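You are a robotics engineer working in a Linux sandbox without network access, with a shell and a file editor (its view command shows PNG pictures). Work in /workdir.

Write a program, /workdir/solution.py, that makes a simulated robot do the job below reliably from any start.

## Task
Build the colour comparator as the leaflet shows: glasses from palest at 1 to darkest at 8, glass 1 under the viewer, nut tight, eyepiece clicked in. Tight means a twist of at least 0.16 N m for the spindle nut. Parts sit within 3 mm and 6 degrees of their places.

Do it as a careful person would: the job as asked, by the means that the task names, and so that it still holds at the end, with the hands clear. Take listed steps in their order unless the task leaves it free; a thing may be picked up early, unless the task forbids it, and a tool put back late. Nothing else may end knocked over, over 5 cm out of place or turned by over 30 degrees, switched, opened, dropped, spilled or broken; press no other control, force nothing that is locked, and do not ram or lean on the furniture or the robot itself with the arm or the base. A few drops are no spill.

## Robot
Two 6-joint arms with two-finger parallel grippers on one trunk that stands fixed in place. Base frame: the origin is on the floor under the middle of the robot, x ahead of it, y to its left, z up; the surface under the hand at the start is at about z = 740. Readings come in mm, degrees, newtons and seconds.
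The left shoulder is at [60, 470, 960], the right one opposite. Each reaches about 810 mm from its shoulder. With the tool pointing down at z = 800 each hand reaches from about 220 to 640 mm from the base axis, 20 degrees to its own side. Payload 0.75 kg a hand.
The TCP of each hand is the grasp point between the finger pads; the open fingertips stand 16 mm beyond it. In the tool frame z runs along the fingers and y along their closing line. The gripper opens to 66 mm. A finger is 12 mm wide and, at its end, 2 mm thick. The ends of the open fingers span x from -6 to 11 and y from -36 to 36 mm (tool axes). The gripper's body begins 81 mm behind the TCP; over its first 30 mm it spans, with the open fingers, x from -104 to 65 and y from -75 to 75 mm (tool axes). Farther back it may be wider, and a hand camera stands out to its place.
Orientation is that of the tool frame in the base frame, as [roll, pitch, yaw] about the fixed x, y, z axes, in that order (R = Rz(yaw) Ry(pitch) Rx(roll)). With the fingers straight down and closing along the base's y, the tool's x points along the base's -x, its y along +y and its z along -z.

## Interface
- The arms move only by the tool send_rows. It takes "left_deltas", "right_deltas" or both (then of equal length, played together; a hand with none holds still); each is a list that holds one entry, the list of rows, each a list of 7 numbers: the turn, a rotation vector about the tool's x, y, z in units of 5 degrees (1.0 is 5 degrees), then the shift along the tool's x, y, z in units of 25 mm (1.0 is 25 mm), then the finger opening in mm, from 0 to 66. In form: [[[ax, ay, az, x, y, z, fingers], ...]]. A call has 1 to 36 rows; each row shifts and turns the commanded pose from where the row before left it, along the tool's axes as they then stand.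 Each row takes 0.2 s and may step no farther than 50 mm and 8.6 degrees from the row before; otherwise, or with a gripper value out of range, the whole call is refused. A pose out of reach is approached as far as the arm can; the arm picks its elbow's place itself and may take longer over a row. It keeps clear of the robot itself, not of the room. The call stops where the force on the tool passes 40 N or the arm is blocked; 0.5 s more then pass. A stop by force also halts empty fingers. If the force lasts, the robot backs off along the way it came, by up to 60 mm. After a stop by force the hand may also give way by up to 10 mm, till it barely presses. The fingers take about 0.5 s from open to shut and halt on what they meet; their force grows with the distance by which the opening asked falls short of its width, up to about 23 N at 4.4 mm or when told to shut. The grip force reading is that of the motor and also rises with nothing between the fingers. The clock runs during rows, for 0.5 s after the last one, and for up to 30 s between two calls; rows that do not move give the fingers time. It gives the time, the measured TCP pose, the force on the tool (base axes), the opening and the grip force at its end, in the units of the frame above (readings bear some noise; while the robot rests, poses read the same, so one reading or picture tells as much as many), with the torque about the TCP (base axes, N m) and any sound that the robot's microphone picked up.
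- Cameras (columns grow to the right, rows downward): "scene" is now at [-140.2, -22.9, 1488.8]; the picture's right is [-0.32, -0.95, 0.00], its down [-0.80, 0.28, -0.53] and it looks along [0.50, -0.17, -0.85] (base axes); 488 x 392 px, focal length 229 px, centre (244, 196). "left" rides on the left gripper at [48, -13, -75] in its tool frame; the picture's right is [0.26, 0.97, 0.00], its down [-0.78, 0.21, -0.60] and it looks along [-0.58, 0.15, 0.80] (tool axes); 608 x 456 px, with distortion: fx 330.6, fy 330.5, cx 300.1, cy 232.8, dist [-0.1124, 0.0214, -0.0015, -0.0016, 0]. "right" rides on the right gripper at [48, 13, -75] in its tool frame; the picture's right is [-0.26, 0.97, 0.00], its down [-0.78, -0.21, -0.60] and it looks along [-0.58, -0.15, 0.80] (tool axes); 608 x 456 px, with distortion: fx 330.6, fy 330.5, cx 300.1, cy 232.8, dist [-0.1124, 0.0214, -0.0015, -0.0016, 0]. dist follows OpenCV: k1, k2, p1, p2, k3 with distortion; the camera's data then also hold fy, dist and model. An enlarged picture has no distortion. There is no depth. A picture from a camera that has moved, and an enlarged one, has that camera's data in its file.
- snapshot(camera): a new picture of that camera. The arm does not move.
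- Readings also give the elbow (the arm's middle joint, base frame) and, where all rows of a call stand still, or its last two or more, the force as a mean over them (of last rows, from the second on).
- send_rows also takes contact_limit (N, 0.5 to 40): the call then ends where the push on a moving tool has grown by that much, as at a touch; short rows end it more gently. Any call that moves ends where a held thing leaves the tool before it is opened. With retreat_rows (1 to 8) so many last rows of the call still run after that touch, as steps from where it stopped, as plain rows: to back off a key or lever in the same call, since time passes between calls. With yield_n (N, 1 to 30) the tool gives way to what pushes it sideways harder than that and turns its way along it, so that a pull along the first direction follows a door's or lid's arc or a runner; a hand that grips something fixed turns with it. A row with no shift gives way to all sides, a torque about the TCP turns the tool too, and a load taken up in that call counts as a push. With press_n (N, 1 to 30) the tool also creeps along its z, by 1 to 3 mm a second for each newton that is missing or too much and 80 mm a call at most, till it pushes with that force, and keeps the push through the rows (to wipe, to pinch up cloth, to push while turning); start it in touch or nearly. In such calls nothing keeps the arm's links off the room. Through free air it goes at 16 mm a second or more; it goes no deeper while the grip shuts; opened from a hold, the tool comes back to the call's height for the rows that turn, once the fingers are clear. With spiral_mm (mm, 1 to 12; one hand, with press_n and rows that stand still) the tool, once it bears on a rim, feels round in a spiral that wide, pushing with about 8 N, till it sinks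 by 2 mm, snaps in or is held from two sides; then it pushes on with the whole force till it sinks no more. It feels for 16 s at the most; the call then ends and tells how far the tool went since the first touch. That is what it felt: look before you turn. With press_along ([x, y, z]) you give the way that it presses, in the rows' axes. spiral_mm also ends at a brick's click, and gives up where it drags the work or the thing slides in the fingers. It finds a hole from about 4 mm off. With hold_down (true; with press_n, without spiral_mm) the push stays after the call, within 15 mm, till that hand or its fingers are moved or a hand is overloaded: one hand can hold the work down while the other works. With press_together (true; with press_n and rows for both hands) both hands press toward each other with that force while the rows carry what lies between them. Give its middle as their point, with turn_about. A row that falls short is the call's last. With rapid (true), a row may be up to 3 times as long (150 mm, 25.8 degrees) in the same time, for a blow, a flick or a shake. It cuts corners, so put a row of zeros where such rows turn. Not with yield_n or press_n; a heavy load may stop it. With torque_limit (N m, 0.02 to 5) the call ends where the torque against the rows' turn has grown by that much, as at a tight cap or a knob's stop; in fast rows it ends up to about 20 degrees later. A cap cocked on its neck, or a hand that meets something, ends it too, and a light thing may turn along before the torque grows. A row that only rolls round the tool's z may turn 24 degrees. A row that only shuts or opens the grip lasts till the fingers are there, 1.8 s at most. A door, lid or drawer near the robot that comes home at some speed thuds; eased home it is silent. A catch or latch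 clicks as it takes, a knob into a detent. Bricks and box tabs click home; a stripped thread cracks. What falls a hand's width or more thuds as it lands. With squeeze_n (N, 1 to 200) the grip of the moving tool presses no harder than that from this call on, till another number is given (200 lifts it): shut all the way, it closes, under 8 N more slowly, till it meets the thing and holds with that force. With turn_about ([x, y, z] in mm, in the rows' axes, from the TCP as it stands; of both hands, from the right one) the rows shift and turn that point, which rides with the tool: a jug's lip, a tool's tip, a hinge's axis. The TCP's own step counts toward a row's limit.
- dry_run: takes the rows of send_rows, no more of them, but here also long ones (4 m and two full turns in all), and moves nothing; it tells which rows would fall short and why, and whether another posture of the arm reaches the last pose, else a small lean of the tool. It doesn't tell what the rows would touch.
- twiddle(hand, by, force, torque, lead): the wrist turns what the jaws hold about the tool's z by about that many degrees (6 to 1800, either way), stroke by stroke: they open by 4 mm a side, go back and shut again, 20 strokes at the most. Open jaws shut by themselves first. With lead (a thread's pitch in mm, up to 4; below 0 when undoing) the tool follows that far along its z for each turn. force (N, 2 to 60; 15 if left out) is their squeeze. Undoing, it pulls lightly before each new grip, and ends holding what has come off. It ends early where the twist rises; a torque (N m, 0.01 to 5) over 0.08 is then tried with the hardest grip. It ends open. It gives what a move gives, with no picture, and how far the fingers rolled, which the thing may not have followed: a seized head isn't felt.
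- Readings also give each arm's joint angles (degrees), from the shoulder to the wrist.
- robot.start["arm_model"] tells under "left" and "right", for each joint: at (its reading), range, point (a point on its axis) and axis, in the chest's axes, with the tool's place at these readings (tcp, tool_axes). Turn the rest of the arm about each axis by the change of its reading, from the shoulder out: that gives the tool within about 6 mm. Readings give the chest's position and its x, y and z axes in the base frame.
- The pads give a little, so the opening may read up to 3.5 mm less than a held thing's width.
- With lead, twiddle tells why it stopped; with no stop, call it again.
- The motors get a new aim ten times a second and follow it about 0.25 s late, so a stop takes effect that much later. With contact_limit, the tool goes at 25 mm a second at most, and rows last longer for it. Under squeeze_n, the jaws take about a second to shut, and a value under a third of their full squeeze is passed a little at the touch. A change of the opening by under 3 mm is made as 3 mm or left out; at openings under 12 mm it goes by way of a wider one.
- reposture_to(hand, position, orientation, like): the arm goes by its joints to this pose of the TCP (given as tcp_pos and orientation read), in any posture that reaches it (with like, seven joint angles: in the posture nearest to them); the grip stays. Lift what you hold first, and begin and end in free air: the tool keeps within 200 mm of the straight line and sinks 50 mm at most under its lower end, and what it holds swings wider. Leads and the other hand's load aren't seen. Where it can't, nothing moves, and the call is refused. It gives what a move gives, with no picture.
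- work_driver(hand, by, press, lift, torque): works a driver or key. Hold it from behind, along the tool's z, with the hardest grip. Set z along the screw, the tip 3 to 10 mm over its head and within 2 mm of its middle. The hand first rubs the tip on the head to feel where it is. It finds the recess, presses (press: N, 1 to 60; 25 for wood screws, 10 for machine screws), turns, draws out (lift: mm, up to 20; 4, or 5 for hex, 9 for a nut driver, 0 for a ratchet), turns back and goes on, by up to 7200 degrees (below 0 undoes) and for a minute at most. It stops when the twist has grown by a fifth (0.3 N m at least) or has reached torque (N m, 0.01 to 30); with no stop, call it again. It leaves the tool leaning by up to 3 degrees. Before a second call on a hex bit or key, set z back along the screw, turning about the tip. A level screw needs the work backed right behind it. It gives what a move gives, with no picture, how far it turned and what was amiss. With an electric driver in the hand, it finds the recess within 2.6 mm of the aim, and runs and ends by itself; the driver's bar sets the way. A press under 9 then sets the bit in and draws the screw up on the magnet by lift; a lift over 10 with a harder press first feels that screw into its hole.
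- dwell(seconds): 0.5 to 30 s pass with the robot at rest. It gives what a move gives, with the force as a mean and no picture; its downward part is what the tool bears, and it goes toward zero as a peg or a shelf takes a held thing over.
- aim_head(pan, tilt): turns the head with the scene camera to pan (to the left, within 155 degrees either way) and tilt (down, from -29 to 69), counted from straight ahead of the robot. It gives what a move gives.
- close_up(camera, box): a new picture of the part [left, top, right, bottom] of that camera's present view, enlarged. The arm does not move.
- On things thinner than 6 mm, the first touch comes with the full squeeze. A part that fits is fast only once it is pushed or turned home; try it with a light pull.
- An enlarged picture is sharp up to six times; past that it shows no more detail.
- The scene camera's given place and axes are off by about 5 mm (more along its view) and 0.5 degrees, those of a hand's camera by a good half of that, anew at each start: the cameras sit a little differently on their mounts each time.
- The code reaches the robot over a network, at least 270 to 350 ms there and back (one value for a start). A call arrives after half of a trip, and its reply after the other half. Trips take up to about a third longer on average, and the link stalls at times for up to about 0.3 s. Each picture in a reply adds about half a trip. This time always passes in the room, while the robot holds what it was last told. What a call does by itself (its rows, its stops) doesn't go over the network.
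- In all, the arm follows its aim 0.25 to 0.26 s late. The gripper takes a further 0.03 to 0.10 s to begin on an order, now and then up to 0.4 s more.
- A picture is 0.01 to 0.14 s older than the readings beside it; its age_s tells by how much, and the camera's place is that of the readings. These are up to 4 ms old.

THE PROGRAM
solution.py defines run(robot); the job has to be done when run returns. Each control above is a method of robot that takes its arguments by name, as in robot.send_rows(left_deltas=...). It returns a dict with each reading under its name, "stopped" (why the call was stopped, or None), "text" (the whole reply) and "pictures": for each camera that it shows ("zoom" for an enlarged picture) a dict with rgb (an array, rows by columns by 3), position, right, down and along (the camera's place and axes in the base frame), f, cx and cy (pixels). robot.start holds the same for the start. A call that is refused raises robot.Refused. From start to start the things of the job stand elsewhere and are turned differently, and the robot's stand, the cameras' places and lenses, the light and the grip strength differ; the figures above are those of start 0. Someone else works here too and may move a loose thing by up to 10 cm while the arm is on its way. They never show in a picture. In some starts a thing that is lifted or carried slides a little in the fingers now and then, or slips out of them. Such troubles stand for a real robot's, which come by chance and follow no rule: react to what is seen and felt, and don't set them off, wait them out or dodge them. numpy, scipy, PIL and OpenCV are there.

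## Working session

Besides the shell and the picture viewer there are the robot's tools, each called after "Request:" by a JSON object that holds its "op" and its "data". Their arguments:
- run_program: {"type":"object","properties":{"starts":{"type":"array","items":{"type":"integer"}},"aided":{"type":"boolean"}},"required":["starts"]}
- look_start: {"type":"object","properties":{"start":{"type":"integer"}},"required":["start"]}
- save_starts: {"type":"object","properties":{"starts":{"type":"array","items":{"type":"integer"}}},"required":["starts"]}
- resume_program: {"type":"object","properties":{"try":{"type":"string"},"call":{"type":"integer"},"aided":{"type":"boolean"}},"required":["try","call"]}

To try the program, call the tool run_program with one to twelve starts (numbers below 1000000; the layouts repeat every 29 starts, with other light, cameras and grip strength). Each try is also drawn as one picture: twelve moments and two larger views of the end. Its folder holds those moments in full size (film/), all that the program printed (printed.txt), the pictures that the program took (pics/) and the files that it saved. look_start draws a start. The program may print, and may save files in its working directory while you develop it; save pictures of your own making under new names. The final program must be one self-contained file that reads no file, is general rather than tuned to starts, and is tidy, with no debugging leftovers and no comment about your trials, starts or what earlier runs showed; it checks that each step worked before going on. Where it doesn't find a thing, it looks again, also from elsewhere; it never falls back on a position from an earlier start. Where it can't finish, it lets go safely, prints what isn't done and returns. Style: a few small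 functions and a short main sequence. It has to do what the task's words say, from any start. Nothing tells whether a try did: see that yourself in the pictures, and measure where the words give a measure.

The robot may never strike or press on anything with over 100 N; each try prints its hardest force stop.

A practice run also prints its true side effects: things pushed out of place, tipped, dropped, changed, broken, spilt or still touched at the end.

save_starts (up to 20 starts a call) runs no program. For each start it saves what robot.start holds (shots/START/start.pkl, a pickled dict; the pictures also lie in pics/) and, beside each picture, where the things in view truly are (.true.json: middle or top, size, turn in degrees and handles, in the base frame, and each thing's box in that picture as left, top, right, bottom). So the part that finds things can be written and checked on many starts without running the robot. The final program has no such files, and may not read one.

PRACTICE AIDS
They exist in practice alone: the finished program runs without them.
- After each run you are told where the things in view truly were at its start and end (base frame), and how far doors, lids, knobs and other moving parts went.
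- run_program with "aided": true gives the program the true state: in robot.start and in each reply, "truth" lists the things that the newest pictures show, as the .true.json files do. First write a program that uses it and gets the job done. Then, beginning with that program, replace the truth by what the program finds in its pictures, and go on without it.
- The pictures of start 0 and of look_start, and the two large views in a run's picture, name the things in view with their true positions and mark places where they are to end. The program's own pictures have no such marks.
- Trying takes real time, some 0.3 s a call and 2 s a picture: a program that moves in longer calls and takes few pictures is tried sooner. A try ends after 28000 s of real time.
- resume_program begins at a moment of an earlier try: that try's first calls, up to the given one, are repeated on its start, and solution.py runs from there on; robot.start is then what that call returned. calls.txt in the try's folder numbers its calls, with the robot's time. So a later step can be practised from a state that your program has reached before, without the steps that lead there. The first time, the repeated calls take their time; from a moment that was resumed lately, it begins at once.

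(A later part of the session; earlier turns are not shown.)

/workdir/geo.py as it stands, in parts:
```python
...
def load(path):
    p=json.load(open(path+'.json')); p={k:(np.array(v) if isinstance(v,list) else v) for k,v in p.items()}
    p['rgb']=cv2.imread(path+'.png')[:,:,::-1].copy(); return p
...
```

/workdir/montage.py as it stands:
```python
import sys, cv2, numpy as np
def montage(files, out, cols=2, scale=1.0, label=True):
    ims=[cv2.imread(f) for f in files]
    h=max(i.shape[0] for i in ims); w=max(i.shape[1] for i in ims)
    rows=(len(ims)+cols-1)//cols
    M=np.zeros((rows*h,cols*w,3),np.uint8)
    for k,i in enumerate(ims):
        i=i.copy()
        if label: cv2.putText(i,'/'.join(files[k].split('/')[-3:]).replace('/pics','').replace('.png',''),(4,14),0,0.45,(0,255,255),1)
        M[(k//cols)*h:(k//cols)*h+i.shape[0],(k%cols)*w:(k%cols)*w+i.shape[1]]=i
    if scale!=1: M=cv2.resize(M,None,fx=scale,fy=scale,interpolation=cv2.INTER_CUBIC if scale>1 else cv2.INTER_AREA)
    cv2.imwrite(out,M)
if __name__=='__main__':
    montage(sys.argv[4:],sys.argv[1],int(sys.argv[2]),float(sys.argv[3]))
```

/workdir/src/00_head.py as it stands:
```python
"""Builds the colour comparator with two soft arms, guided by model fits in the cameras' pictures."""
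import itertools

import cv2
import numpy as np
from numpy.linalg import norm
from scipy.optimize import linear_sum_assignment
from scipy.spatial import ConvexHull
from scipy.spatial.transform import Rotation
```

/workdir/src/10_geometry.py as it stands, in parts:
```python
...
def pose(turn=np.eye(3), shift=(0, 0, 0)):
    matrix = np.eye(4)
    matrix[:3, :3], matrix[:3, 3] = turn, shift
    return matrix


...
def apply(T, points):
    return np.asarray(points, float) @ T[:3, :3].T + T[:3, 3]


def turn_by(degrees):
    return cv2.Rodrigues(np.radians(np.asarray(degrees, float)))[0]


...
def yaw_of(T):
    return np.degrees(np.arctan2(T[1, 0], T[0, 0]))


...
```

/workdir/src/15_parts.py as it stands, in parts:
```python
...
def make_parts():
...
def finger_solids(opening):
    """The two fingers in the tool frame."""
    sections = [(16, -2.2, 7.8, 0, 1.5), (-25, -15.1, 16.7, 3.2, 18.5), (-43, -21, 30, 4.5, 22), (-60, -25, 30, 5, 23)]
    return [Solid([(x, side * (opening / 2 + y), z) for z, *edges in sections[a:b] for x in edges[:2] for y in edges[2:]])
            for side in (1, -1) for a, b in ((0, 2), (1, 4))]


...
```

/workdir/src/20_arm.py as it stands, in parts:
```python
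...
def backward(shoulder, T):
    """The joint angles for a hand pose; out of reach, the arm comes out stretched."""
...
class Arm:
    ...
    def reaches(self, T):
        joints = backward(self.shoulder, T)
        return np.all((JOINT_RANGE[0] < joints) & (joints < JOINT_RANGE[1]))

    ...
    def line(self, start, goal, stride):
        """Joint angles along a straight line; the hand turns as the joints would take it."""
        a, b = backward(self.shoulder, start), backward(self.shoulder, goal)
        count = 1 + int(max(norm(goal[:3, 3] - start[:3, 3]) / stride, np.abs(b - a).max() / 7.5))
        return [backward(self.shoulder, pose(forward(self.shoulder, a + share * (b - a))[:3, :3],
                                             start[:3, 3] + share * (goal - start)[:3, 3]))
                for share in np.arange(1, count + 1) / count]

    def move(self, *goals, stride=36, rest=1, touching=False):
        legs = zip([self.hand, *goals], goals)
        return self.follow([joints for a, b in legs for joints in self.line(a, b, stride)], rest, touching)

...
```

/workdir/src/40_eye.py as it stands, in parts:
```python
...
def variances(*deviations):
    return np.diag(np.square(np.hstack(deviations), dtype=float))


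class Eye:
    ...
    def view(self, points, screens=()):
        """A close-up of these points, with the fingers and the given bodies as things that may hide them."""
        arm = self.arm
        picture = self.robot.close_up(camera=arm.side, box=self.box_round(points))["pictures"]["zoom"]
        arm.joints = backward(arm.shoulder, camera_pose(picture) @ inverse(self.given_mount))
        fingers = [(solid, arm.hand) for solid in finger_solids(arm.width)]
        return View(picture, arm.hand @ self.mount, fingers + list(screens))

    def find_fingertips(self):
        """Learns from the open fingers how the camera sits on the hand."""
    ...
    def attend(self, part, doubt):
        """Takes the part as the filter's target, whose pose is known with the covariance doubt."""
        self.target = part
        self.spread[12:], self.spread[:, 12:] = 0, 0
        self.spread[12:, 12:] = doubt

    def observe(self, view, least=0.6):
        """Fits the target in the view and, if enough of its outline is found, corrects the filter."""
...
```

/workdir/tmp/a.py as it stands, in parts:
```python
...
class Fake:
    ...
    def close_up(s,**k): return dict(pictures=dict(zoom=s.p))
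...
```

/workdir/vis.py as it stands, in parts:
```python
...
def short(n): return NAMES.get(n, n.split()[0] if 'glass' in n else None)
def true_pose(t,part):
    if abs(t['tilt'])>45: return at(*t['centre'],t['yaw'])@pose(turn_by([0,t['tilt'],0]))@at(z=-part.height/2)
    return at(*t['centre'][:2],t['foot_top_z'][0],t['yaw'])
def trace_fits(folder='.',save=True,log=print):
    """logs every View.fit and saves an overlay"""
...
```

View /workdir/start0/pics/000_scene.png

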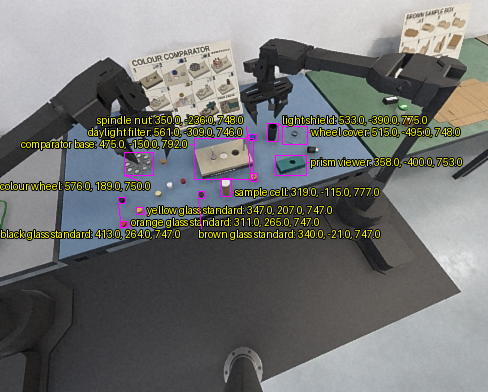

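```bash
cd /workdir && cat solution.py; cat an_l.py; cat dev.py | head -120; ls shots/0 shots/0/pics; python -c "
import json
d=json.load(open('shots/0/pics/000_scene.true.json'))
print(type(d))
for t in (d if isinstance(d,list) else d['things']): print(t)
"
```

```text
import sys; sys.path.insert(0,'/workdir')
from vis import *
def run(robot):
    rng=np.random.default_rng(3); out=open('out.txt','w'); L=[]
    for side in ('right','left'):
        a=Arm(robot,side); sg=1 if side=='left' else -1
        for x,y,lean,yaw in [(430,200,0,0),(330,420,0,90),(470,100,0,-40),(560,50,25,30),(400,300,0,-100)]:
            T=pose(turn_by([0,0,-sg*yaw])@turn_by([0,-lean,0])@DOWN,[x,sg*y,925])
            def show(n,G): print('%-6s'%n,gap(a.hand,G).round(1),a.way.astype(int),file=out,flush=True)
            print(side,backward(a.shoulder,T).round(),file=out)
            a.move(at(z=20)@T,T,rest=2); show('hover',T)
            G=at(*rng.normal(size=2)*4,-35)@T
            a.move(at(z=25)@G,G,stride=12); show('low',G)
            for i in range(3):
                a.correct(G); show('fix',G)
            for i in range(3):
                G=at(z=-3)@G; a.correct(G); show('down',G)
            G=at(z=8)@G; a.correct(G); show('up',G)
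            a.move(T)
        a.move(pose(DOWN,[330,sg*470,1000]))
import json,glob,numpy as np,cv2
S={'L':np.array([60,470]),'R':np.array([60,-470])}
ims=[]
col=dict(white=(255,255,255),cream=(200,240,255),yellow=(0,255,255),gold=(0,190,230),orange=(0,130,255),red=(0,0,220),brown=(30,60,110),black=(0,0,0))
def layout(s):
    th={}
    for f in glob.glob(f'shots/{s}/pics/*.true.json'):
        for x in json.load(open(f))['things']: th[x['name']]=x
    return th
if __name__=='__main__':
  for s in range(20):
    th=layout(s); k=.36
    im=np.full((int(560*k),int(1300*k),3),150,np.uint8)
    P=lambda p:(int((650-p[1])*k),int((760-p[0])*k))
    for h in S:
        for r in (590,660): cv2.circle(im,P(S[h]),int(r*k),(110,110,110) if r>600 else (0,110,0),1)
    for n,x in th.items():
        c=np.array(x['centre'][:2]); a=np.radians(x['yaw']); R=np.array([[np.cos(a),-np.sin(a)],[np.sin(a),np.cos(a)]])
        if n in('comparator base','prism viewer'):
            pts=[P(c+R@(np.array(x['size'][:2])/2*v)) for v in ((1,1),(1,-1),(-1,-1),(-1,1))]
            cv2.polylines(im,[np.array(pts)],True,(0,0,0) if 'base' in n else (160,160,0),1)
            if 'base' in n:
                cv2.circle(im,P(c+R@[-40,0]),int(58*k),(0,0,0),1); cv2.circle(im,P(c+R@[88,0]),2,(0,0,255),-1)
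        elif 'glass' in n: cv2.circle(im,P(c),4,col[n.split()[0]],-1)
        elif x['size'][0]<130:
            cv2.circle(im,P(c),int(x['size'][0]/2*k),(255,0,0),1); cv2.putText(im,n.split()[-1][:2],P(c),0,.35,(0,0,0))
    cv2.putText(im,str(s),(3,15),0,.5,(0,0,0)); cv2.rectangle(im,(0,0),im.shape[1::-1],(0,0,0)); ims.append(im)
    far={n.split()[0] if 'glass' in n else n.split()[-1]:int(min(np.linalg.norm(np.array(x['centre'][:2])-S[h]) for h in S)) for n,x in th.items()}
    print(s,{n:r for n,r in far.items() if r>590})
  cv2.imwrite('tmp/m.png',np.vstack([np.hstack(ims[i:i+4]) for i in range(0,20,4)]))
"""development helpers (not part of the final program)"""
import numpy as np, pickle, time, os
from scipy.spatial.transform import Rotation as Rot
np.set_printoptions(precision=2,suppress=True,linewidth=160)
J=[0,1,3,4,5,6]
def rv(v): return Rot.from_rotvec(v).as_matrix()
def lg(R): return Rot.from_matrix(R).as_rotvec()
def mk(R,p):
    T=np.eye(4); T[:3,:3]=R; T[:3,3]=p; return T
def inv(T): return mk(T[:3,:3].T,-T[:3,:3].T@T[:3,3])
def pose(r,h): return mk(Rot.from_euler('xyz',r[h+'_orientation'],degrees=True).as_matrix(), r[h+'_tcp_pos'])
def joints(r,h): return np.array(r[h+'_joint angles'])[J]
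def Rz(d): return rv([0,0,np.radians(d)])
def Ry(d): return rv([0,np.radians(d),0])
def Rx(d): return rv([np.radians(d),0,0])
DOWN=np.diag([-1.,1,-1])
class Kin:
    def __init__(s,start,h):
        m=start['arm_model'][h]; c=np.array([0,0,960.])
        s.q0=np.array(m['at'])[J]; s.p=np.array(m['point'])[J]+c; a=np.array(m['axis'])[J]; s.a=a/np.linalg.norm(a,axis=1)[:,None]
        s.T0=mk(Rot.from_matrix(np.array(m['tool_axes']).T).as_matrix(),np.array(m['tcp'])+c); s.rng=np.array(m['range'])[J]
    def fk(s,q,jac=False):
        T=np.eye(4); A=[];P=[]
        for a,p,d in zip(s.a,s.p,np.radians(q-s.q0)):
            A.append(T[:3,:3]@a); P.append(T[:3,:3]@p+T[:3,3])
            R=rv(a*d); T=T@mk(R,p-R@p)
        T=T@s.T0
        if not jac: return T
        A=np.array(A);P=np.array(P)
        return T,np.vstack([np.cross(A,T[:3,3]-P).T,A.T])*np.pi/180
    def ik(s,T,q):
        q=np.array(q,float)
        for i in range(60):
            C,Jm=s.fk(q,True)
            e=np.r_[T[:3,3]-C[:3,3],lg(T[:3,:3]@C[:3,:3].T)]
            W=np.r_[1,1,1,200,200,200.]
            if np.abs(e*W).max()<1e-3: break
            A=Jm*W[:,None]; d=np.linalg.solve(A.T@A+1e-3*np.eye(6),A.T@(e*W))
            q+=d*min(1,20/np.abs(d).max())
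        return q
class Log:
    """wraps the robot, records every call"""
    def __init__(s,robot):
        s._r=robot; s.start=robot.start; s.Refused=robot.Refused; s.calls=[]; s.last=robot.start; s.note=None
    def __getattr__(s,n):
        def f(**k):
            r=getattr(s._r,n)(**k)
            rr=dict(r); 
            s.calls.append(dict(name=n,args=k,reply=rr,note=s.note,state={a:b for a,b in s.last.items() if a!='pictures'}))
            if 'clock' in r: s.last=r
            return r
        return f
    def save(s,n='log.pkl'):
        pickle.dump(dict(start=s.start,calls=s.calls),open(n,'wb'))
class Arm:
    def __init__(s,robot,h):
        s.r=robot; s.h=h; s.k=Kin(robot.start,h); s.cmd=pose(robot.start,h); s.w=66
    @property
    def T(s): return pose(s.r.last,s.h)
    @property
    def q(s): return joints(s.r.last,s.h)
    def rows(s,Ts,step=40,turn=8):
        rows=[]; C=s.cmd.copy()
        for T in Ts:
            D=inv(C)@T; w=lg(D[:3,:3]); n=int(max(1,np.ceil(np.linalg.norm(D[:3,3])/step),np.ceil(np.degrees(np.linalg.norm(w))/turn)))
            A=C.copy()
            for i in range(1,n+1):
                N=A@mk(rv(w*i/n),D[:3,3]*i/n); E=inv(C)@N
                rows.append([*map(float,np.degrees(lg(E[:3,:3]))/5),*map(float,E[:3,3]/25),float(s.w)]); C=N
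        return rows,C
    def go(s,*Ts,step=40,turn=8,**k):
        rows,C=s.rows(Ts,step,turn)
        for i in range(0,len(rows),36):
            r=s.r.send_rows(**{s.h+'_deltas':[rows[i:i+36]]},**k)
            if r['stopped']: print('STOPPED',r['stopped']); break
        s.cmd=C; s.r.calls[-1]['cmd']=C.copy(); s.r.calls[-1]['hand']=s.h
        return r
    def grip(s,w,**k):
        s.w=w; return s.go(s.cmd,**k)
def down(x,y,z,yaw=0,pitch=0): return mk(Rz(yaw)@Ry(pitch)@DOWN,[x,y,z])
def undist_box(pic,P,half):
    """box around base-frame point P in a hand/scene picture dict"""
    u=proj(pic,np.array([P]))[0]; d=(np.array(P)-pic['position'])@pic['along']; r=half*pic['f']/d
    H,W=(456,608) if 'dist' in pic else (392,488)
    rx,ry=r*W/H,r
    cx=np.clip(u[0],rx,W-rx); cy=np.clip(u[1],ry,H-ry)
    return [int(max(0,cx-rx)),int(max(0,cy-ry)),int(min(W,cx+rx)),int(min(H,cy+ry))]
def proj(pic,P):
    X=(np.asarray(P)-pic['position'])@np.array([pic['right'],pic['down'],pic['along']]).T
    x,y=X[...,0]/X[...,2],X[...,1]/X[...,2]
    if 'dist' in pic:
        k1,k2,p1,p2,k3=pic['dist']; r2=x*x+y*y; g=1+k1*r2+k2*r2*r2+k3*r2**3
        x,y=x*g+2*p1*x*y+p2*(r2+2*x*x),y*g+p1*(r2+2*y*y)+2*p2*x*y
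    return np.stack([pic['f']*x+pic['cx'],pic.get('fy',pic['f'])*y+pic['cy']],-1)
def qfit(k,r,h):
    """joint angles from both the rounded joint readings and the rounded pose"""
    q0=joints(r,h); T=pose(r,h); q=q0.copy()
    W=np.r_[[1/.1]*3,[1/np.radians(.05)]*3]
    for i in range(2):
        C,Jm=k.fk(q,True); e=np.r_[T[:3,3]-C[:3,3],lg(T[:3,:3]@C[:3,:3].T)]
        A=np.vstack([Jm*W[:,None],np.eye(6)/.03]); q=q+np.linalg.lstsq(A,np.r_[e*W,(q0-q)/.03],rcond=None)[0]
    return q
shots/0:
pics
start.pkl

shots/0/pics:
000_left.json
000_left.png
000_left.true.json
000_right.json
000_right.png
000_right.true.json
000_scene.json
000_scene.png
000_scene.true.json
<class 'dict'>
{'name': 'comparator base', 'centre': [475.0, -150.0, 792.0], 'size': [210.0, 132.0, 104.0], 'yaw': -91.0, 'tilt': 0, 'foot_top_z': [740.0, 844.0], 'box': [194, 138, 253, 179]}
{'name': 'daylight filter', 'centre': [561.0, -309.0, 746.0], 'size': [30.0, 30.0, 13.0], 'yaw': -147.0, 'tilt': 0, 'foot_top_z': [740.0, 753.0], 'box': [249, 134, 256, 140]}
{'name': 'colour wheel', 'centre': [576.0, 189.0, 750.0], 'size': [118.0, 116.0, 19.0], 'yaw': -11.0, 'tilt': 0, 'foot_top_z': [740.0, 759.0], 'box': [124, 152, 153, 175]}
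{'name': 'white glass standard', 'centre': [420.0, 84.0, 747.0], 'size': [20.0, 20.0, 14.0], 'yaw': -101.0, 'tilt': 0, 'foot_top_z': [740.0, 754.0]}
{'name': 'cream glass standard', 'centre': [395.0, 131.0, 747.0], 'size': [20.0, 20.0, 14.0], 'yaw': 144.0, 'tilt': 0, 'foot_top_z': [740.0, 754.0]}
{'name': 'yellow glass standard', 'centre': [347.0, 207.0, 747.0], 'size': [20.0, 20.0, 14.0], 'yaw': 98.0, 'tilt': 0, 'foot_top_z': [740.0, 754.0], 'box': [136, 207, 143, 214]}
{'name': 'gold glass standard', 'centre': [548.0, 89.0, 747.0], 'size': [20.0, 20.0, 14.0], 'yaw': -7.0, 'tilt': 0, 'foot_top_z': [740.0, 754.0]}
{'name': 'orange glass standard', 'centre': [311.0, 265.0, 747.0], 'size': [20.0, 20.0, 14.0], 'yaw': -155.0, 'tilt': 0, 'foot_top_z': [740.0, 754.0], 'box': [120, 221, 127, 227]}
{'name': 'red glass standard', 'centre': [423.0, 31.0, 747.0], 'size': [20.0, 20.0, 14.0], 'yaw': 32.0, 'tilt': 0, 'foot_top_z': [740.0, 754.0]}
{'name': 'brown glass standard', 'centre': [340.0, -21.0, 747.0], 'size': [20.0, 20.0, 14.0], 'yaw': -164.0, 'tilt': 0, 'foot_top_z': [740.0, 754.0], 'box': [198, 191, 204, 198]}
{'name': 'black glass standard', 'centre': [413.0, 264.0, 747.0], 'size': [20.0, 20.0, 14.0], 'yaw': -106.0, 'tilt': 0, 'foot_top_z': [740.0, 754.0], 'box': [118, 197, 125, 203]}
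{'name': 'wheel cover', 'centre': [515.0, -495.0, 748.0], 'size': [112.0, 112.0, 16.0], 'yaw': 86.0, 'tilt': 0, 'foot_top_z': [740.0, 756.0], 'box': [282, 126, 307, 144]}
{'name': 'sample cell', 'centre': [319.0, -115.0, 777.0], 'size': [33.0, 33.0, 75.0], 'yaw': 134.0, 'tilt': 0, 'foot_top_z': [740.0, 815.0], 'box': [221, 178, 231, 196]}
{'name': 'light shield', 'centre': [533.0, -390.0, 775.0], 'size': [41.0, 41.0, 70.0], 'yaw': 163.0, 'tilt': 0, 'foot_top_z': [740.0, 810.0], 'box': [267, 123, 278, 141]}
{'name': 'prism viewer', 'centre': [358.0, -400.0, 753.0], 'size': [111.0, 52.0, 26.0], 'yaw': 91.0, 'tilt': 0, 'foot_top_z': [740.0, 766.0], 'box': [275, 155, 306, 175]}
{'name': 'spindle nut', 'centre': [350.0, -236.0, 748.0], 'size': [28.0, 28.0, 15.0], 'yaw': -151.0, 'tilt': 0, 'foot_top_z': [740.0, 755.0], 'box': [250, 173, 257, 181]}
```

```bash
cd /workdir && python an_l.py && cp tmp/m.png tmp/layouts.png && ls runs/004_start0/pics | head -50; ls runs/002_start0/pics; ls runs
```

```text
0 {'gold': 619}
1 {'base': 598, 'leaflet': 801}
2 {'base': 631, 'wheel': 687, 'white': 619}
3 {'base': 626, 'cream': 619}
4 {'filter': 709, 'cell': 610}
5 {'cream': 631, 'red': 711, 'shield': 639}
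6 {'cream': 596, 'gold': 671, 'brown': 697}
7 {'red': 670, 'black': 687}
8 {'wheel': 693, 'white': 662, 'cream': 632, 'yellow': 637}
9 {'base': 650, 'cover': 616}
10 {'base': 601, 'gold': 700, 'black': 719, 'shield': 696}
11 {'black': 624}
12 {'base': 602, 'cream': 692, 'gold': 620}
13 {'base': 674, 'cell': 621}
14 {'wheel': 593, 'white': 637}
15 {'filter': 704, 'white': 654, 'gold': 658, 'cover': 592}
16 {'base': 624, 'gold': 602}
17 {'base': 658, 'cover': 623}
18 {'base': 619, 'orange': 638}
19 {'wheel': 610, 'red': 680}
000_left.json
000_left.png
000_right.json
000_right.png
000_scene.json
000_scene.png
003_left.json
003_left.png
004_zoom.json
004_zoom.png
007_left.json
007_left.png
008_zoom.json
008_zoom.png
010_left.json
010_left.png
011_zoom.json
011_zoom.png
014_left.json
014_left.png
015_zoom.json
015_zoom.png
019_right.json
019_right.png
020_zoom.json
020_zoom.png
022_right.json
022_right.png
023_zoom.json
023_zoom.png
026_right.json
026_right.png
027_zoom.json
027_zoom.png
029_right.json
029_right.png
030_zoom.json
030_zoom.png
033_right.json
033_right.png
034_zoom.json
034_zoom.png
036_right.json
036_right.png
037_zoom.json
037_zoom.png
040_right.json
040_right.png
041_zoom.json
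041_zoom.png
000_left.json
000_left.png
000_right.json
000_right.png
000_scene.json
000_scene.png
001_zoom.json
001_zoom.png
002_zoom.json
002_zoom.png
003_zoom.json
003_zoom.png
004_zoom.json
004_zoom.png
005_zoom.json
005_zoom.png
006_zoom.json
006_zoom.png
007_zoom.json
007_zoom.png
008_zoom.json
008_zoom.png
002_start0
003_start0
004_start0
005_start0
006_start1
006_start2
006_start3
006_start4
007_start4
008_start0
008_start1
008_start10
008_start11
008_start2
008_start3
008_start4
008_start5
008_start6
008_start7
008_start8
008_start9
009_start0
010_start0
011_start2
012_start2
013_start2
014_start2
015_start2
016_start2
```

View /workdir/tmp/layouts.png

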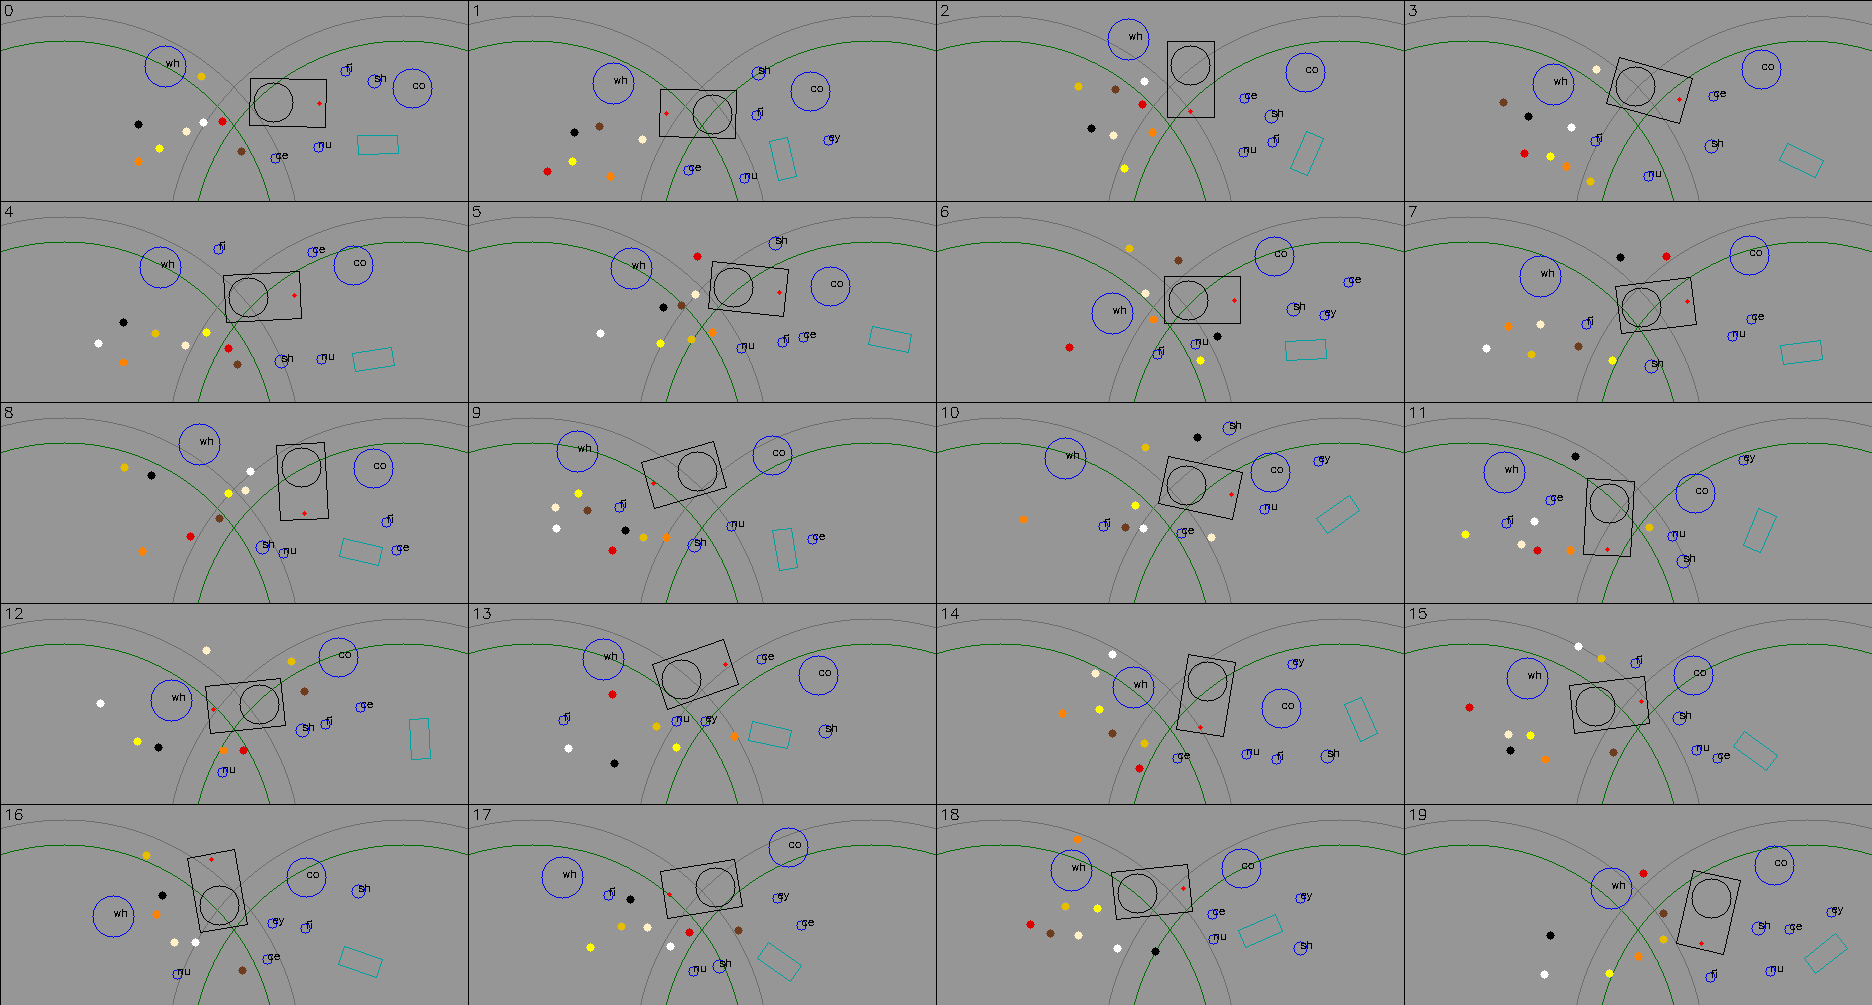

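```bash
cd /workdir && head -20 runs/016_start2/calls.txt; ls runs/016_start2; python - <<'E'
import json,glob
for s in range(20):
    for f in glob.glob(f'shots/{s}/pics/*.true.json'):
        d=json.load(open(f))
        for x in d['things']:
            if x['name'] in('leaflet','eyepiece'): print(s,x)
        if s==0: print({k:v for k,v in d.items() if k!='things'})
E
python - <<'E'
import pickle
d=pickle.load(open('/workdir/shots/0/start.pkl','rb'))
print(d['arm_model']['right']['range'])
E
```

```text
1 1.9 s send_rows
2 3.9 s send_rows
3 5.2 s send_rows
4 6.3 s send_rows
5 7.3 s send_rows
6 8.4 s send_rows
7 9.4 s send_rows
8 10.7 s send_rows
9 11.9 s send_rows
10 13.5 s send_rows
11 18.4 s send_rows
12 20.4 s send_rows
13 21.7 s send_rows
14 22.7 s send_rows
15 23.8 s send_rows
16 24.9 s send_rows
17 26.1 s send_rows
18 27.3 s send_rows
19 28.6 s send_rows
20 30.0 s send_rows
calls.txt
film
film.png
out.txt
pics
printed.txt
solution.py
{'time_s': 0.0}
{'time_s': 0.0}
{'time_s': 0.0}
1 {'name': 'eyepiece', 'centre': [369.0, -350.0, 754.0], 'size': [30.0, 30.0, 41.0], 'yaw': -111.0, 'tilt': 87, 'foot_top_z': [738.0, 770.0], 'box': [345, 177, 359, 187]}
1 {'name': 'eyepiece', 'centre': [369.0, -350.0, 754.0], 'size': [30.0, 30.0, 41.0], 'yaw': -111.0, 'tilt': 87, 'foot_top_z': [738.0, 770.0], 'box': [13, 166, 61, 194]}
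1 {'name': 'eyepiece', 'centre': [369.0, -350.0, 754.0], 'size': [30.0, 30.0, 41.0], 'yaw': -111.0, 'tilt': 87, 'foot_top_z': [738.0, 770.0]}
6 {'name': 'eyepiece', 'centre': [443.0, -429.0, 754.0], 'size': [30.0, 30.0, 41.0], 'yaw': 120.0, 'tilt': 87, 'foot_top_z': [738.0, 770.0], 'box': [336, 202, 349, 212]}
6 {'name': 'eyepiece', 'centre': [443.0, -429.0, 754.0], 'size': [30.0, 30.0, 41.0], 'yaw': 120.0, 'tilt': 87, 'foot_top_z': [738.0, 770.0], 'box': [76, 171, 115, 212]}
6 {'name': 'eyepiece', 'centre': [443.0, -429.0, 754.0], 'size': [30.0, 30.0, 41.0], 'yaw': 120.0, 'tilt': 87, 'foot_top_z': [738.0, 770.0]}
10 {'name': 'eyepiece', 'centre': [596.0, -413.0, 754.0], 'size': [30.0, 30.0, 41.0], 'yaw': -142.0, 'tilt': 87, 'foot_top_z': [738.0, 770.0], 'box': [301, 130, 311, 139]}
10 {'name': 'eyepiece', 'centre': [596.0, -413.0, 754.0], 'size': [30.0, 30.0, 41.0], 'yaw': -142.0, 'tilt': 87, 'foot_top_z': [738.0, 770.0], 'box': [184, 309, 216, 335]}
10 {'name': 'eyepiece', 'centre': [596.0, -413.0, 754.0], 'size': [30.0, 30.0, 41.0], 'yaw': -142.0, 'tilt': 87, 'foot_top_z': [738.0, 770.0]}
11 {'name': 'eyepiece', 'centre': [598.0, -293.0, 754.0], 'size': [30.0, 30.0, 41.0], 'yaw': -147.0, 'tilt': 87, 'foot_top_z': [738.0, 770.0], 'box': [324, 156, 334, 165]}
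11 {'name': 'eyepiece', 'centre': [598.0, -293.0, 754.0], 'size': [30.0, 30.0, 41.0], 'yaw': -147.0, 'tilt': 87, 'foot_top_z': [738.0, 770.0], 'box': [195, 301, 228, 333]}
11 {'name': 'eyepiece', 'centre': [598.0, -293.0, 754.0], 'size': [30.0, 30.0, 41.0], 'yaw': -147.0, 'tilt': 87, 'foot_top_z': [738.0, 770.0]}
13 {'name': 'eyepiece', 'centre': [430.0, -11.0, 754.0], 'size': [30.0, 30.0, 41.0], 'yaw': -99.0, 'tilt': 87, 'foot_top_z': [738.0, 770.0], 'box': [244, 235, 253, 242]}
13 {'name': 'eyepiece', 'centre': [430.0, -11.0, 754.0], 'size': [30.0, 30.0, 41.0], 'yaw': -99.0, 'tilt': 87, 'foot_top_z': [738.0, 770.0], 'box': [377, 104, 423, 137]}
13 {'name': 'eyepiece', 'centre': [430.0, -11.0, 754.0], 'size': [30.0, 30.0, 41.0], 'yaw': -99.0, 'tilt': 87, 'foot_top_z': [738.0, 770.0], 'box': [30, 60, 91, 111]}
14 {'name': 'eyepiece', 'centre': [590.0, -340.0, 754.0], 'size': [30.0, 30.0, 41.0], 'yaw': 40.0, 'tilt': 87, 'foot_top_z': [738.0, 770.0], 'box': [289, 198, 299, 207]}
14 {'name': 'eyepiece', 'centre': [590.0, -340.0, 754.0], 'size': [30.0, 30.0, 41.0], 'yaw': 40.0, 'tilt': 87, 'foot_top_z': [738.0, 770.0], 'box': [240, 227, 278, 258]}
14 {'name': 'eyepiece', 'centre': [590.0, -340.0, 754.0], 'size': [30.0, 30.0, 41.0], 'yaw': 40.0, 'tilt': 87, 'foot_top_z': [738.0, 770.0]}
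16 {'name': 'eyepiece', 'centre': [428.0, -108.0, 754.0], 'size': [30.0, 30.0, 41.0], 'yaw': -175.0, 'tilt': 87, 'foot_top_z': [738.0, 770.0], 'box': [251, 160, 258, 170]}
16 {'name': 'eyepiece', 'centre': [428.0, -108.0, 754.0], 'size': [30.0, 30.0, 41.0], 'yaw': -175.0, 'tilt': 87, 'foot_top_z': [738.0, 770.0], 'box': [258, 152, 297, 198]}
16 {'name': 'eyepiece', 'centre': [428.0, -108.0, 754.0], 'size': [30.0, 30.0, 41.0], 'yaw': -175.0, 'tilt': 87, 'foot_top_z': [738.0, 770.0]}
17 {'name': 'eyepiece', 'centre': [498.0, -210.0, 754.0], 'size': [30.0, 30.0, 41.0], 'yaw': 34.0, 'tilt': 87, 'foot_top_z': [738.0, 770.0], 'box': [285, 215, 295, 224]}
17 {'name': 'eyepiece', 'centre': [498.0, -210.0, 754.0], 'size': [30.0, 30.0, 41.0], 'yaw': 34.0, 'tilt': 87, 'foot_top_z': [738.0, 770.0], 'box': [281, 208, 317, 240]}
17 {'name': 'eyepiece', 'centre': [498.0, -210.0, 754.0], 'size': [30.0, 30.0, 41.0], 'yaw': 34.0, 'tilt': 87, 'foot_top_z': [738.0, 770.0], 'box': [-24, 125, -8, 156]}
18 {'name': 'eyepiece', 'centre': [497.0, -363.0, 754.0], 'size': [30.0, 30.0, 41.0], 'yaw': -87.0, 'tilt': 87, 'foot_top_z': [738.0, 770.0], 'box': [304, 223, 315, 229]}
18 {'name': 'eyepiece', 'centre': [497.0, -363.0, 754.0], 'size': [30.0, 30.0, 41.0], 'yaw': -87.0, 'tilt': 87, 'foot_top_z': [738.0, 770.0]}
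18 {'name': 'eyepiece', 'centre': [497.0, -363.0, 754.0], 'size': [30.0, 30.0, 41.0], 'yaw': -87.0, 'tilt': 87, 'foot_top_z': [738.0, 770.0]}
19 {'name': 'eyepiece', 'centre': [458.0, -538.0, 754.0], 'size': [30.0, 30.0, 41.0], 'yaw': 143.0, 'tilt': 87, 'foot_top_z': [738.0, 770.0], 'box': [305, 177, 312, 187]}
19 {'name': 'eyepiece', 'centre': [458.0, -538.0, 754.0], 'size': [30.0, 30.0, 41.0], 'yaw': 143.0, 'tilt': 87, 'foot_top_z': [738.0, 770.0], 'box': [198, 198, 220, 230]}
19 {'name': 'eyepiece', 'centre': [458.0, -538.0, 754.0], 'size': [30.0, 30.0, 41.0], 'yaw': 143.0, 'tilt': 87, 'foot_top_z': [738.0, 770.0]}
[[-175.0, 175.0], [-104.0, 70.0], [0.0, 0.0], [2.0, 178.0], [-175.0, 175.0], [-105.0, 126.0], [-175.0, 175.0]]
```

```bash
cd /workdir && python montage.py tmp/m.png 4 0.7 runs/004_start0/pics/*zoom.png
```

```text
(no output)
```

View /workdir/tmp/m.png

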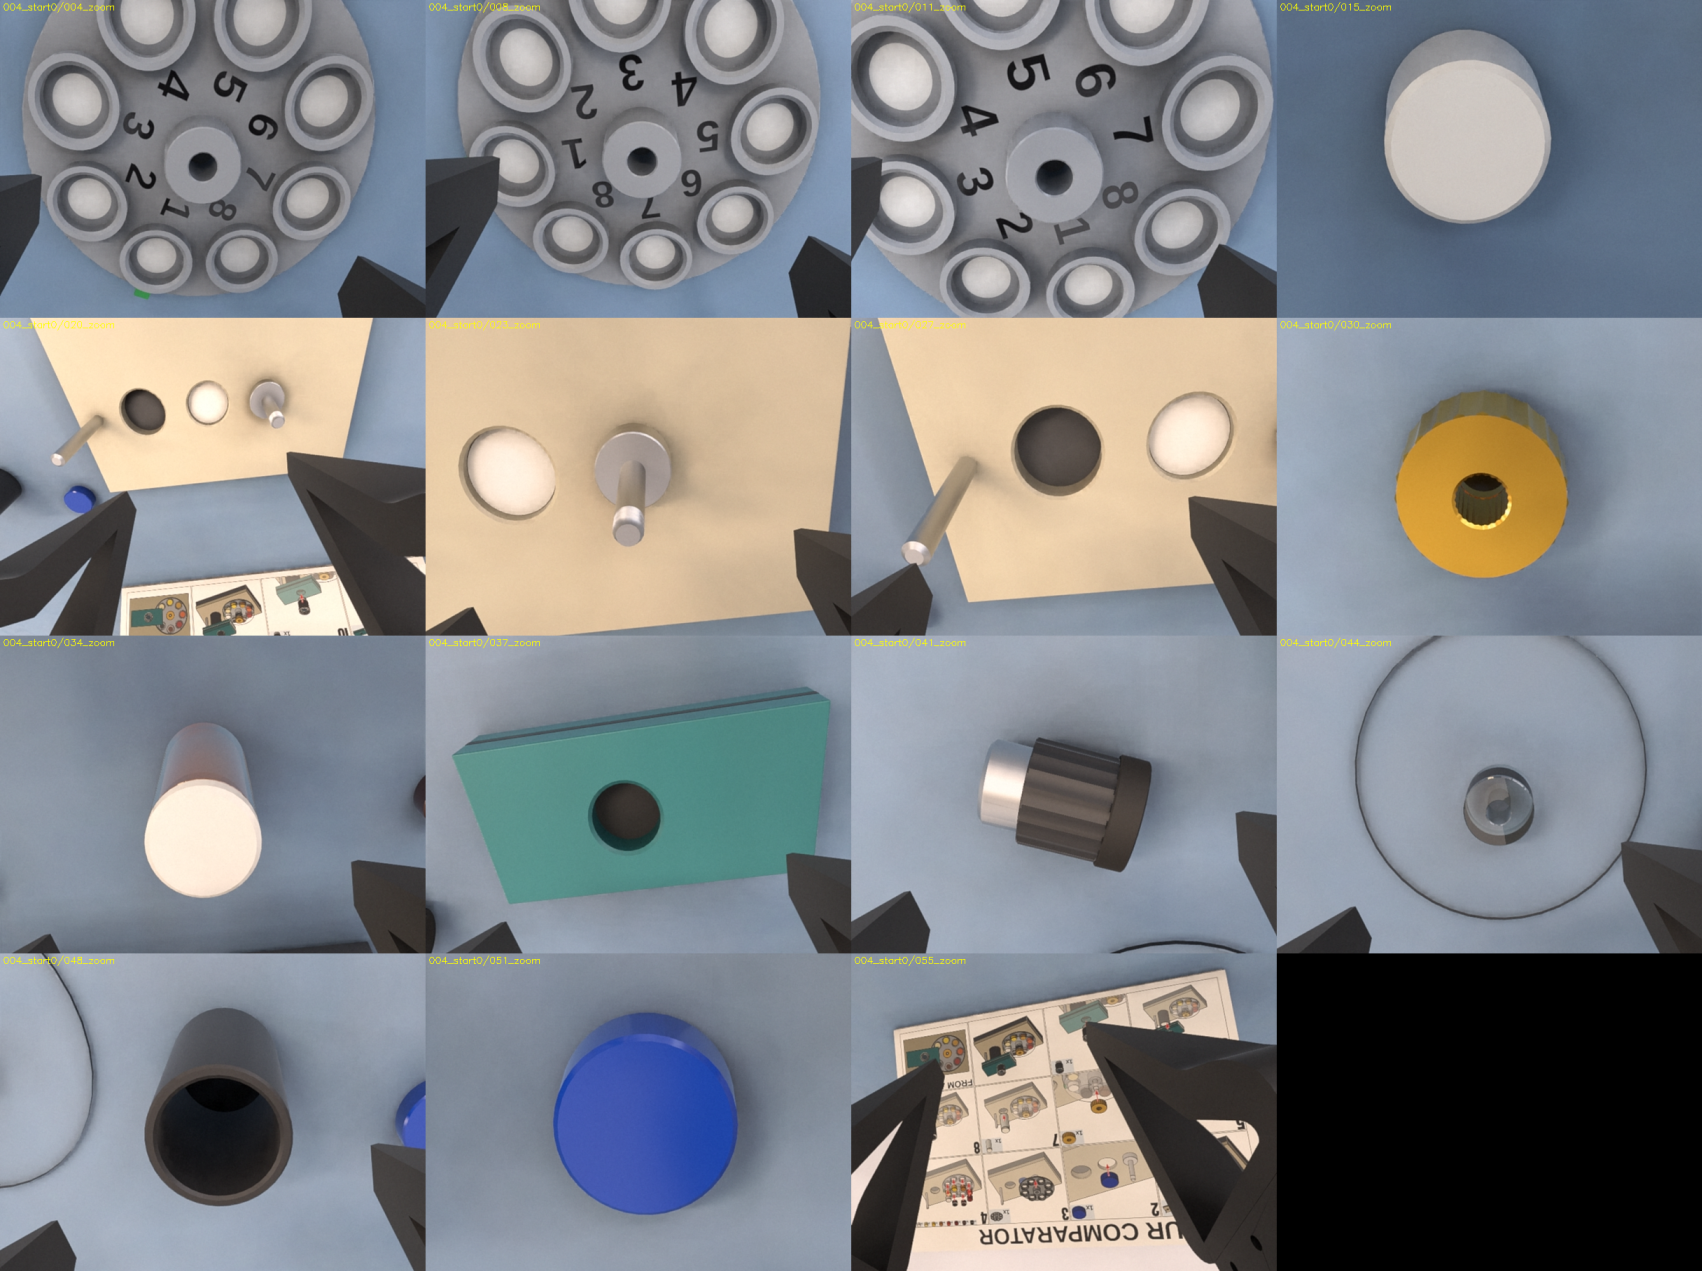

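```bash
cd /workdir && cat > src/50_plan.py <<'E'


# ---------------------------------------------------------------- room to move

def surface(corners, spacing):
    """Points over the sides and ends of a body whose corners come in the order of itertools.product."""
    box = np.array(corners, float).reshape(2, 2, 2, 3)
    counts = [2 + int(norm(np.diff(box, axis=axis), axis=-1).max() / spacing) for axis in range(3)]
    shares = np.array(list(itertools.product(*(np.linspace(0, 1, count) for count in counts))))
    shares = shares[np.any((shares == 0) | (shares == 1), axis=1)]
    u, v, w = (np.c_[1 - share, share] for share in shares.T)
    return np.einsum("ni,nj,nk,ijkc->nc", u, v, w, box)


@functools.cache
def hand_points(opening):
    """Points on the fingers, the gripper's body, its cameras and the wrist, in the tool frame."""
    fingers = [surface(solid.corners, 7) for solid in finger_solids(opening)]
    boxes = [((-25, 30), (-23 - opening / 2, 23 + opening / 2), (-81, -60)), ((-22, 22), (-75, 75), (-115, -81)),
             ((38, 65), (-25, 25), (-97, -72)), ((-104, -40), (-22, 22), (-150, -103)), ((-45, 45), (-45, 45), (-245, -115))]
    return np.vstack(fingers + [surface(list(itertools.product(*box)), 12) for box in boxes])


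class Relief:
    """How high the parts stand over each spot of the table, when they are widened by a margin."""

    def __init__(self, parts, margin):
        self.tops = np.full((700, 1400), TABLE, np.float32)
        bodies = [apply(part.pose, solid.corners) for part in parts for solid in part.shape.solids]
        for corners in sorted(bodies, key=lambda body: body[:, 2].max()):
            cv2.fillConvexPoly(self.tops, cv2.convexHull(np.stack(self.cells(corners)[::-1], 1)), corners[:, 2].max())
        self.tops = cv2.dilate(self.tops, cv2.getStructuringElement(cv2.MORPH_ELLIPSE, (2 * margin + 1,) * 2))

    def cells(self, points):
        return tuple(np.clip(points[:, :2].round() + [-150, 700], 0, np.array(self.tops.shape) - 1).astype(np.int32).T)

    def clearance(self, points):
        return (points[:, 2] - self.tops[self.cells(points)]).min()


def grasp_of(part, lean):
    """The hand's pose in the part's frame, leaning about the fingers' closing line."""
    rise = 3 * np.cos(np.radians(lean)) + 5 * abs(np.sin(np.radians(lean)))
    return at(z=part.grip + rise) @ pose(turn_by([0, -lean, 0]) @ DOWN) @ at(-2.8, 0, -13)
E
sed -i 's/^import itertools/import functools\nimport itertools/' src/00_head.py
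cat > dev2.py <<'E'
"""dev harness: call counting, checkpoints, logging"""
import sys; sys.path.insert(0,'/workdir')
from vis import *
import json,time
class Rec:
    def __init__(s,robot,n=0):
        s._r=robot; s.start=robot.start; s.Refused=robot.Refused; s.n=n; s.calls=[]; s.last=robot.start
    def __getattr__(s,n):
        if n.startswith('__'): raise AttributeError(n)
        def f(**k):
            r=getattr(s._r,n)(**k); s.n+=1
            s.calls.append(dict(n=s.n,name=n,args=k,reply={a:b for a,b in r.items() if a!='pictures'}))
            if 'clock' in r: s.last=r
            if r.get('stopped'): log('   [%d] %s STOPPED: %s'%(s.n,n,r['stopped']))
            return r
        return f
_out=[None]
def log(*a):
    if _out[0] is None: _out[0]=open('out.txt','w')
    print(*a,file=_out[0],flush=True)
class _P(pickle.Pickler):
    def persistent_id(s,o): return 'robot' if isinstance(o,Rec) else None
def save_state(rec,obj,name):
    with open(f'state_{name}.pkl','wb') as f: _P(f).dump((rec.n,obj))
    pickle.dump(rec.calls,open('calls.pkl','wb'))
    log('CHECKPOINT',name,'call',rec.n)
def load_state(rec,path):
    class U(pickle.Unpickler):
        def persistent_load(s,p): return rec
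    rec.n,obj=U(open(path,'rb')).load(); return obj
def truth_parts(start,parts):
    for f in glob.glob(f'/workdir/shots/{start}/pics/*.true.json'):
        for t in json.load(open(f))['things']:
            n=short(t['name'])
            if n: parts[n].pose=true_pose(t,parts[n])
def tr(reply,*names):
    for t in reply.get('truth',[]):
        if short(t['name']) in names: log('   truth',short(t['name']),t['centre'],'yaw',t['yaw'],'tilt',t['tilt'],t['foot_top_z'])
E
cat > solution.py <<'E'
import sys; sys.path.insert(0,'/workdir')
from dev2 import *
def run(robot):
    robot=Rec(robot); trace_fits(log=log)
    parts=make_parts(); truth_parts(0,parts); base=parts['base']
    arms={s:Arm(robot,s) for s in('left','right')}; eyes={s:Eye(robot,arms[s]) for s in arms}
    for s in arms:
        a=arms[s]; a.move(pose(DOWN,[330,a.shoulder[1],1000]))
    for s in ('right','left'):
        a,e=arms[s],eyes[s]; e.find_fingertips(); e.attend(base,variances(5,5,1,.2,.2,2))
        sg=1 if s=='left' else -1
        c=base.pose[:3,3]; bearing=np.degrees(np.arctan2(*(c-a.shoulder)[1::-1]))
        for spin,lean,back,h in [(0,25,110,150),(70,0,120,160),(-70,0,120,160),(150,-10,120,170),(20,45,80,130)]:
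            if s=='left': back+=90
            T=at(*c,bearing)@at(-back,0,h,spin)@pose(turn_by([0,-lean,0])@DOWN)
            log(s,backward(a.shoulder,T).round(),a.reaches(T))
            a.move(T,rest=2)
            ok=e.observe(e.view(apply(base.pose,base.shape.points))); log(ok,a.offsets,base.pose[:3,3],yaw_of(base.pose))
        if s=='right':
            a.move(pose(turn_by([0,0,0])@turn_by([0,-45,0])@DOWN,[520,-120,1010]))
            a.move(pose(turn_by([0,0,20])@turn_by([0,-35,0])@DOWN,[520,-60,930]),rest=2)
            r=robot.snapshot(camera='right')
            for box in([0,0,304,228],[304,0,608,228],[152,0,456,228],[0,114,304,342],[304,114,608,342]): robot.close_up(camera='right',box=box)
        a.move(pose(DOWN,[330,a.shoulder[1],1000]))
    r=robot.snapshot(camera='scene')
    for t in r['truth']: log(t)
    save_state(robot,(parts,arms,eyes),'cal')
E
```

```text
(no output)
```

Request:
{"op": "run_program", "data": {"starts": [0], "aided": true}}

```text
start 0: the program ran to its end; ended at 84 s after 35 calls; force stops 0; side effects: none; picture: runs/017_start0/film.png
truly, at the start (base frame, mm): comparator base middle [475.0, -150.0, 792.0], turned -91.0 degrees; daylight filter middle [561.0, -309.0, 746.0], turned -147.0 degrees; colour wheel middle [576.0, 189.0, 750.0], turned -11.0 degrees; white glass standard middle [420.0, 84.0, 747.0], turned -101.0 degrees; cream glass standard middle [395.0, 131.0, 747.0], turned 144.0 degrees; yellow glass standard middle [347.0, 207.0, 747.0], turned 98.0 degrees; gold glass standard middle [548.0, 89.0, 747.0], turned -7.0 degrees; orange glass standard middle [311.0, 265.0, 747.0], turned -155.0 degrees; red glass standard middle [423.0, 31.0, 747.0], turned 32.0 degrees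; brown glass standard middle [340.0, -21.0, 747.0], turned -164.0 degrees; black glass standard middle [413.0, 264.0, 747.0], turned -106.0 degrees; wheel cover middle [515.0, -495.0, 748.0], turned 86.0 degrees; sample cell middle [319.0, -115.0, 777.0], turned 134.0 degrees; light shield middle [533.0, -390.0, 775.0], turned 163.0 degrees; prism viewer middle [358.0, -400.0, 753.0], turned 91.0 degrees; spindle nut middle [350.0, -236.0, 748.0], turned -151.0 degrees
truly, at the end (base frame, mm): comparator base middle [475.0, -150.0, 792.0], turned -91.0 degrees; daylight filter middle [561.0, -309.0, 746.0], turned -147.0 degrees; colour wheel middle [576.0, 189.0, 750.0], turned -11.0 degrees; white glass standard middle [420.0, 84.0, 747.0], turned -101.0 degrees; cream glass standard middle [395.0, 131.0, 747.0], turned 144.0 degrees; yellow glass standard middle [347.0, 207.0, 747.0], turned 98.0 degrees; gold glass standard middle [548.0, 89.0, 747.0], turned -7.0 degrees; orange glass standard middle [311.0, 265.0, 747.0], turned -155.0 degrees; red glass standard middle [423.0, 31.0, 747.0], turned 32.0 degrees; brown glass standard middle [340.0, -21.0, 747.0], turned -164.0 degrees; black glass standard middle [413.0, 264.0, 747.0], turned -106.0 degrees; wheel cover middle [515.0, -495.0, 748.0], turned 86.0 degrees; sample cell middle [319.0, -115.0, 777.0], turned 134.0 degrees; light shield middle [533.0, -390.0, 775.0], turned 163.0 degrees; prism viewer middle [358.0, -400.0, 753.0], turned 91.0 degrees; spindle nut middle [350.0, -236.0, 748.0], turned -151.0 degrees
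```

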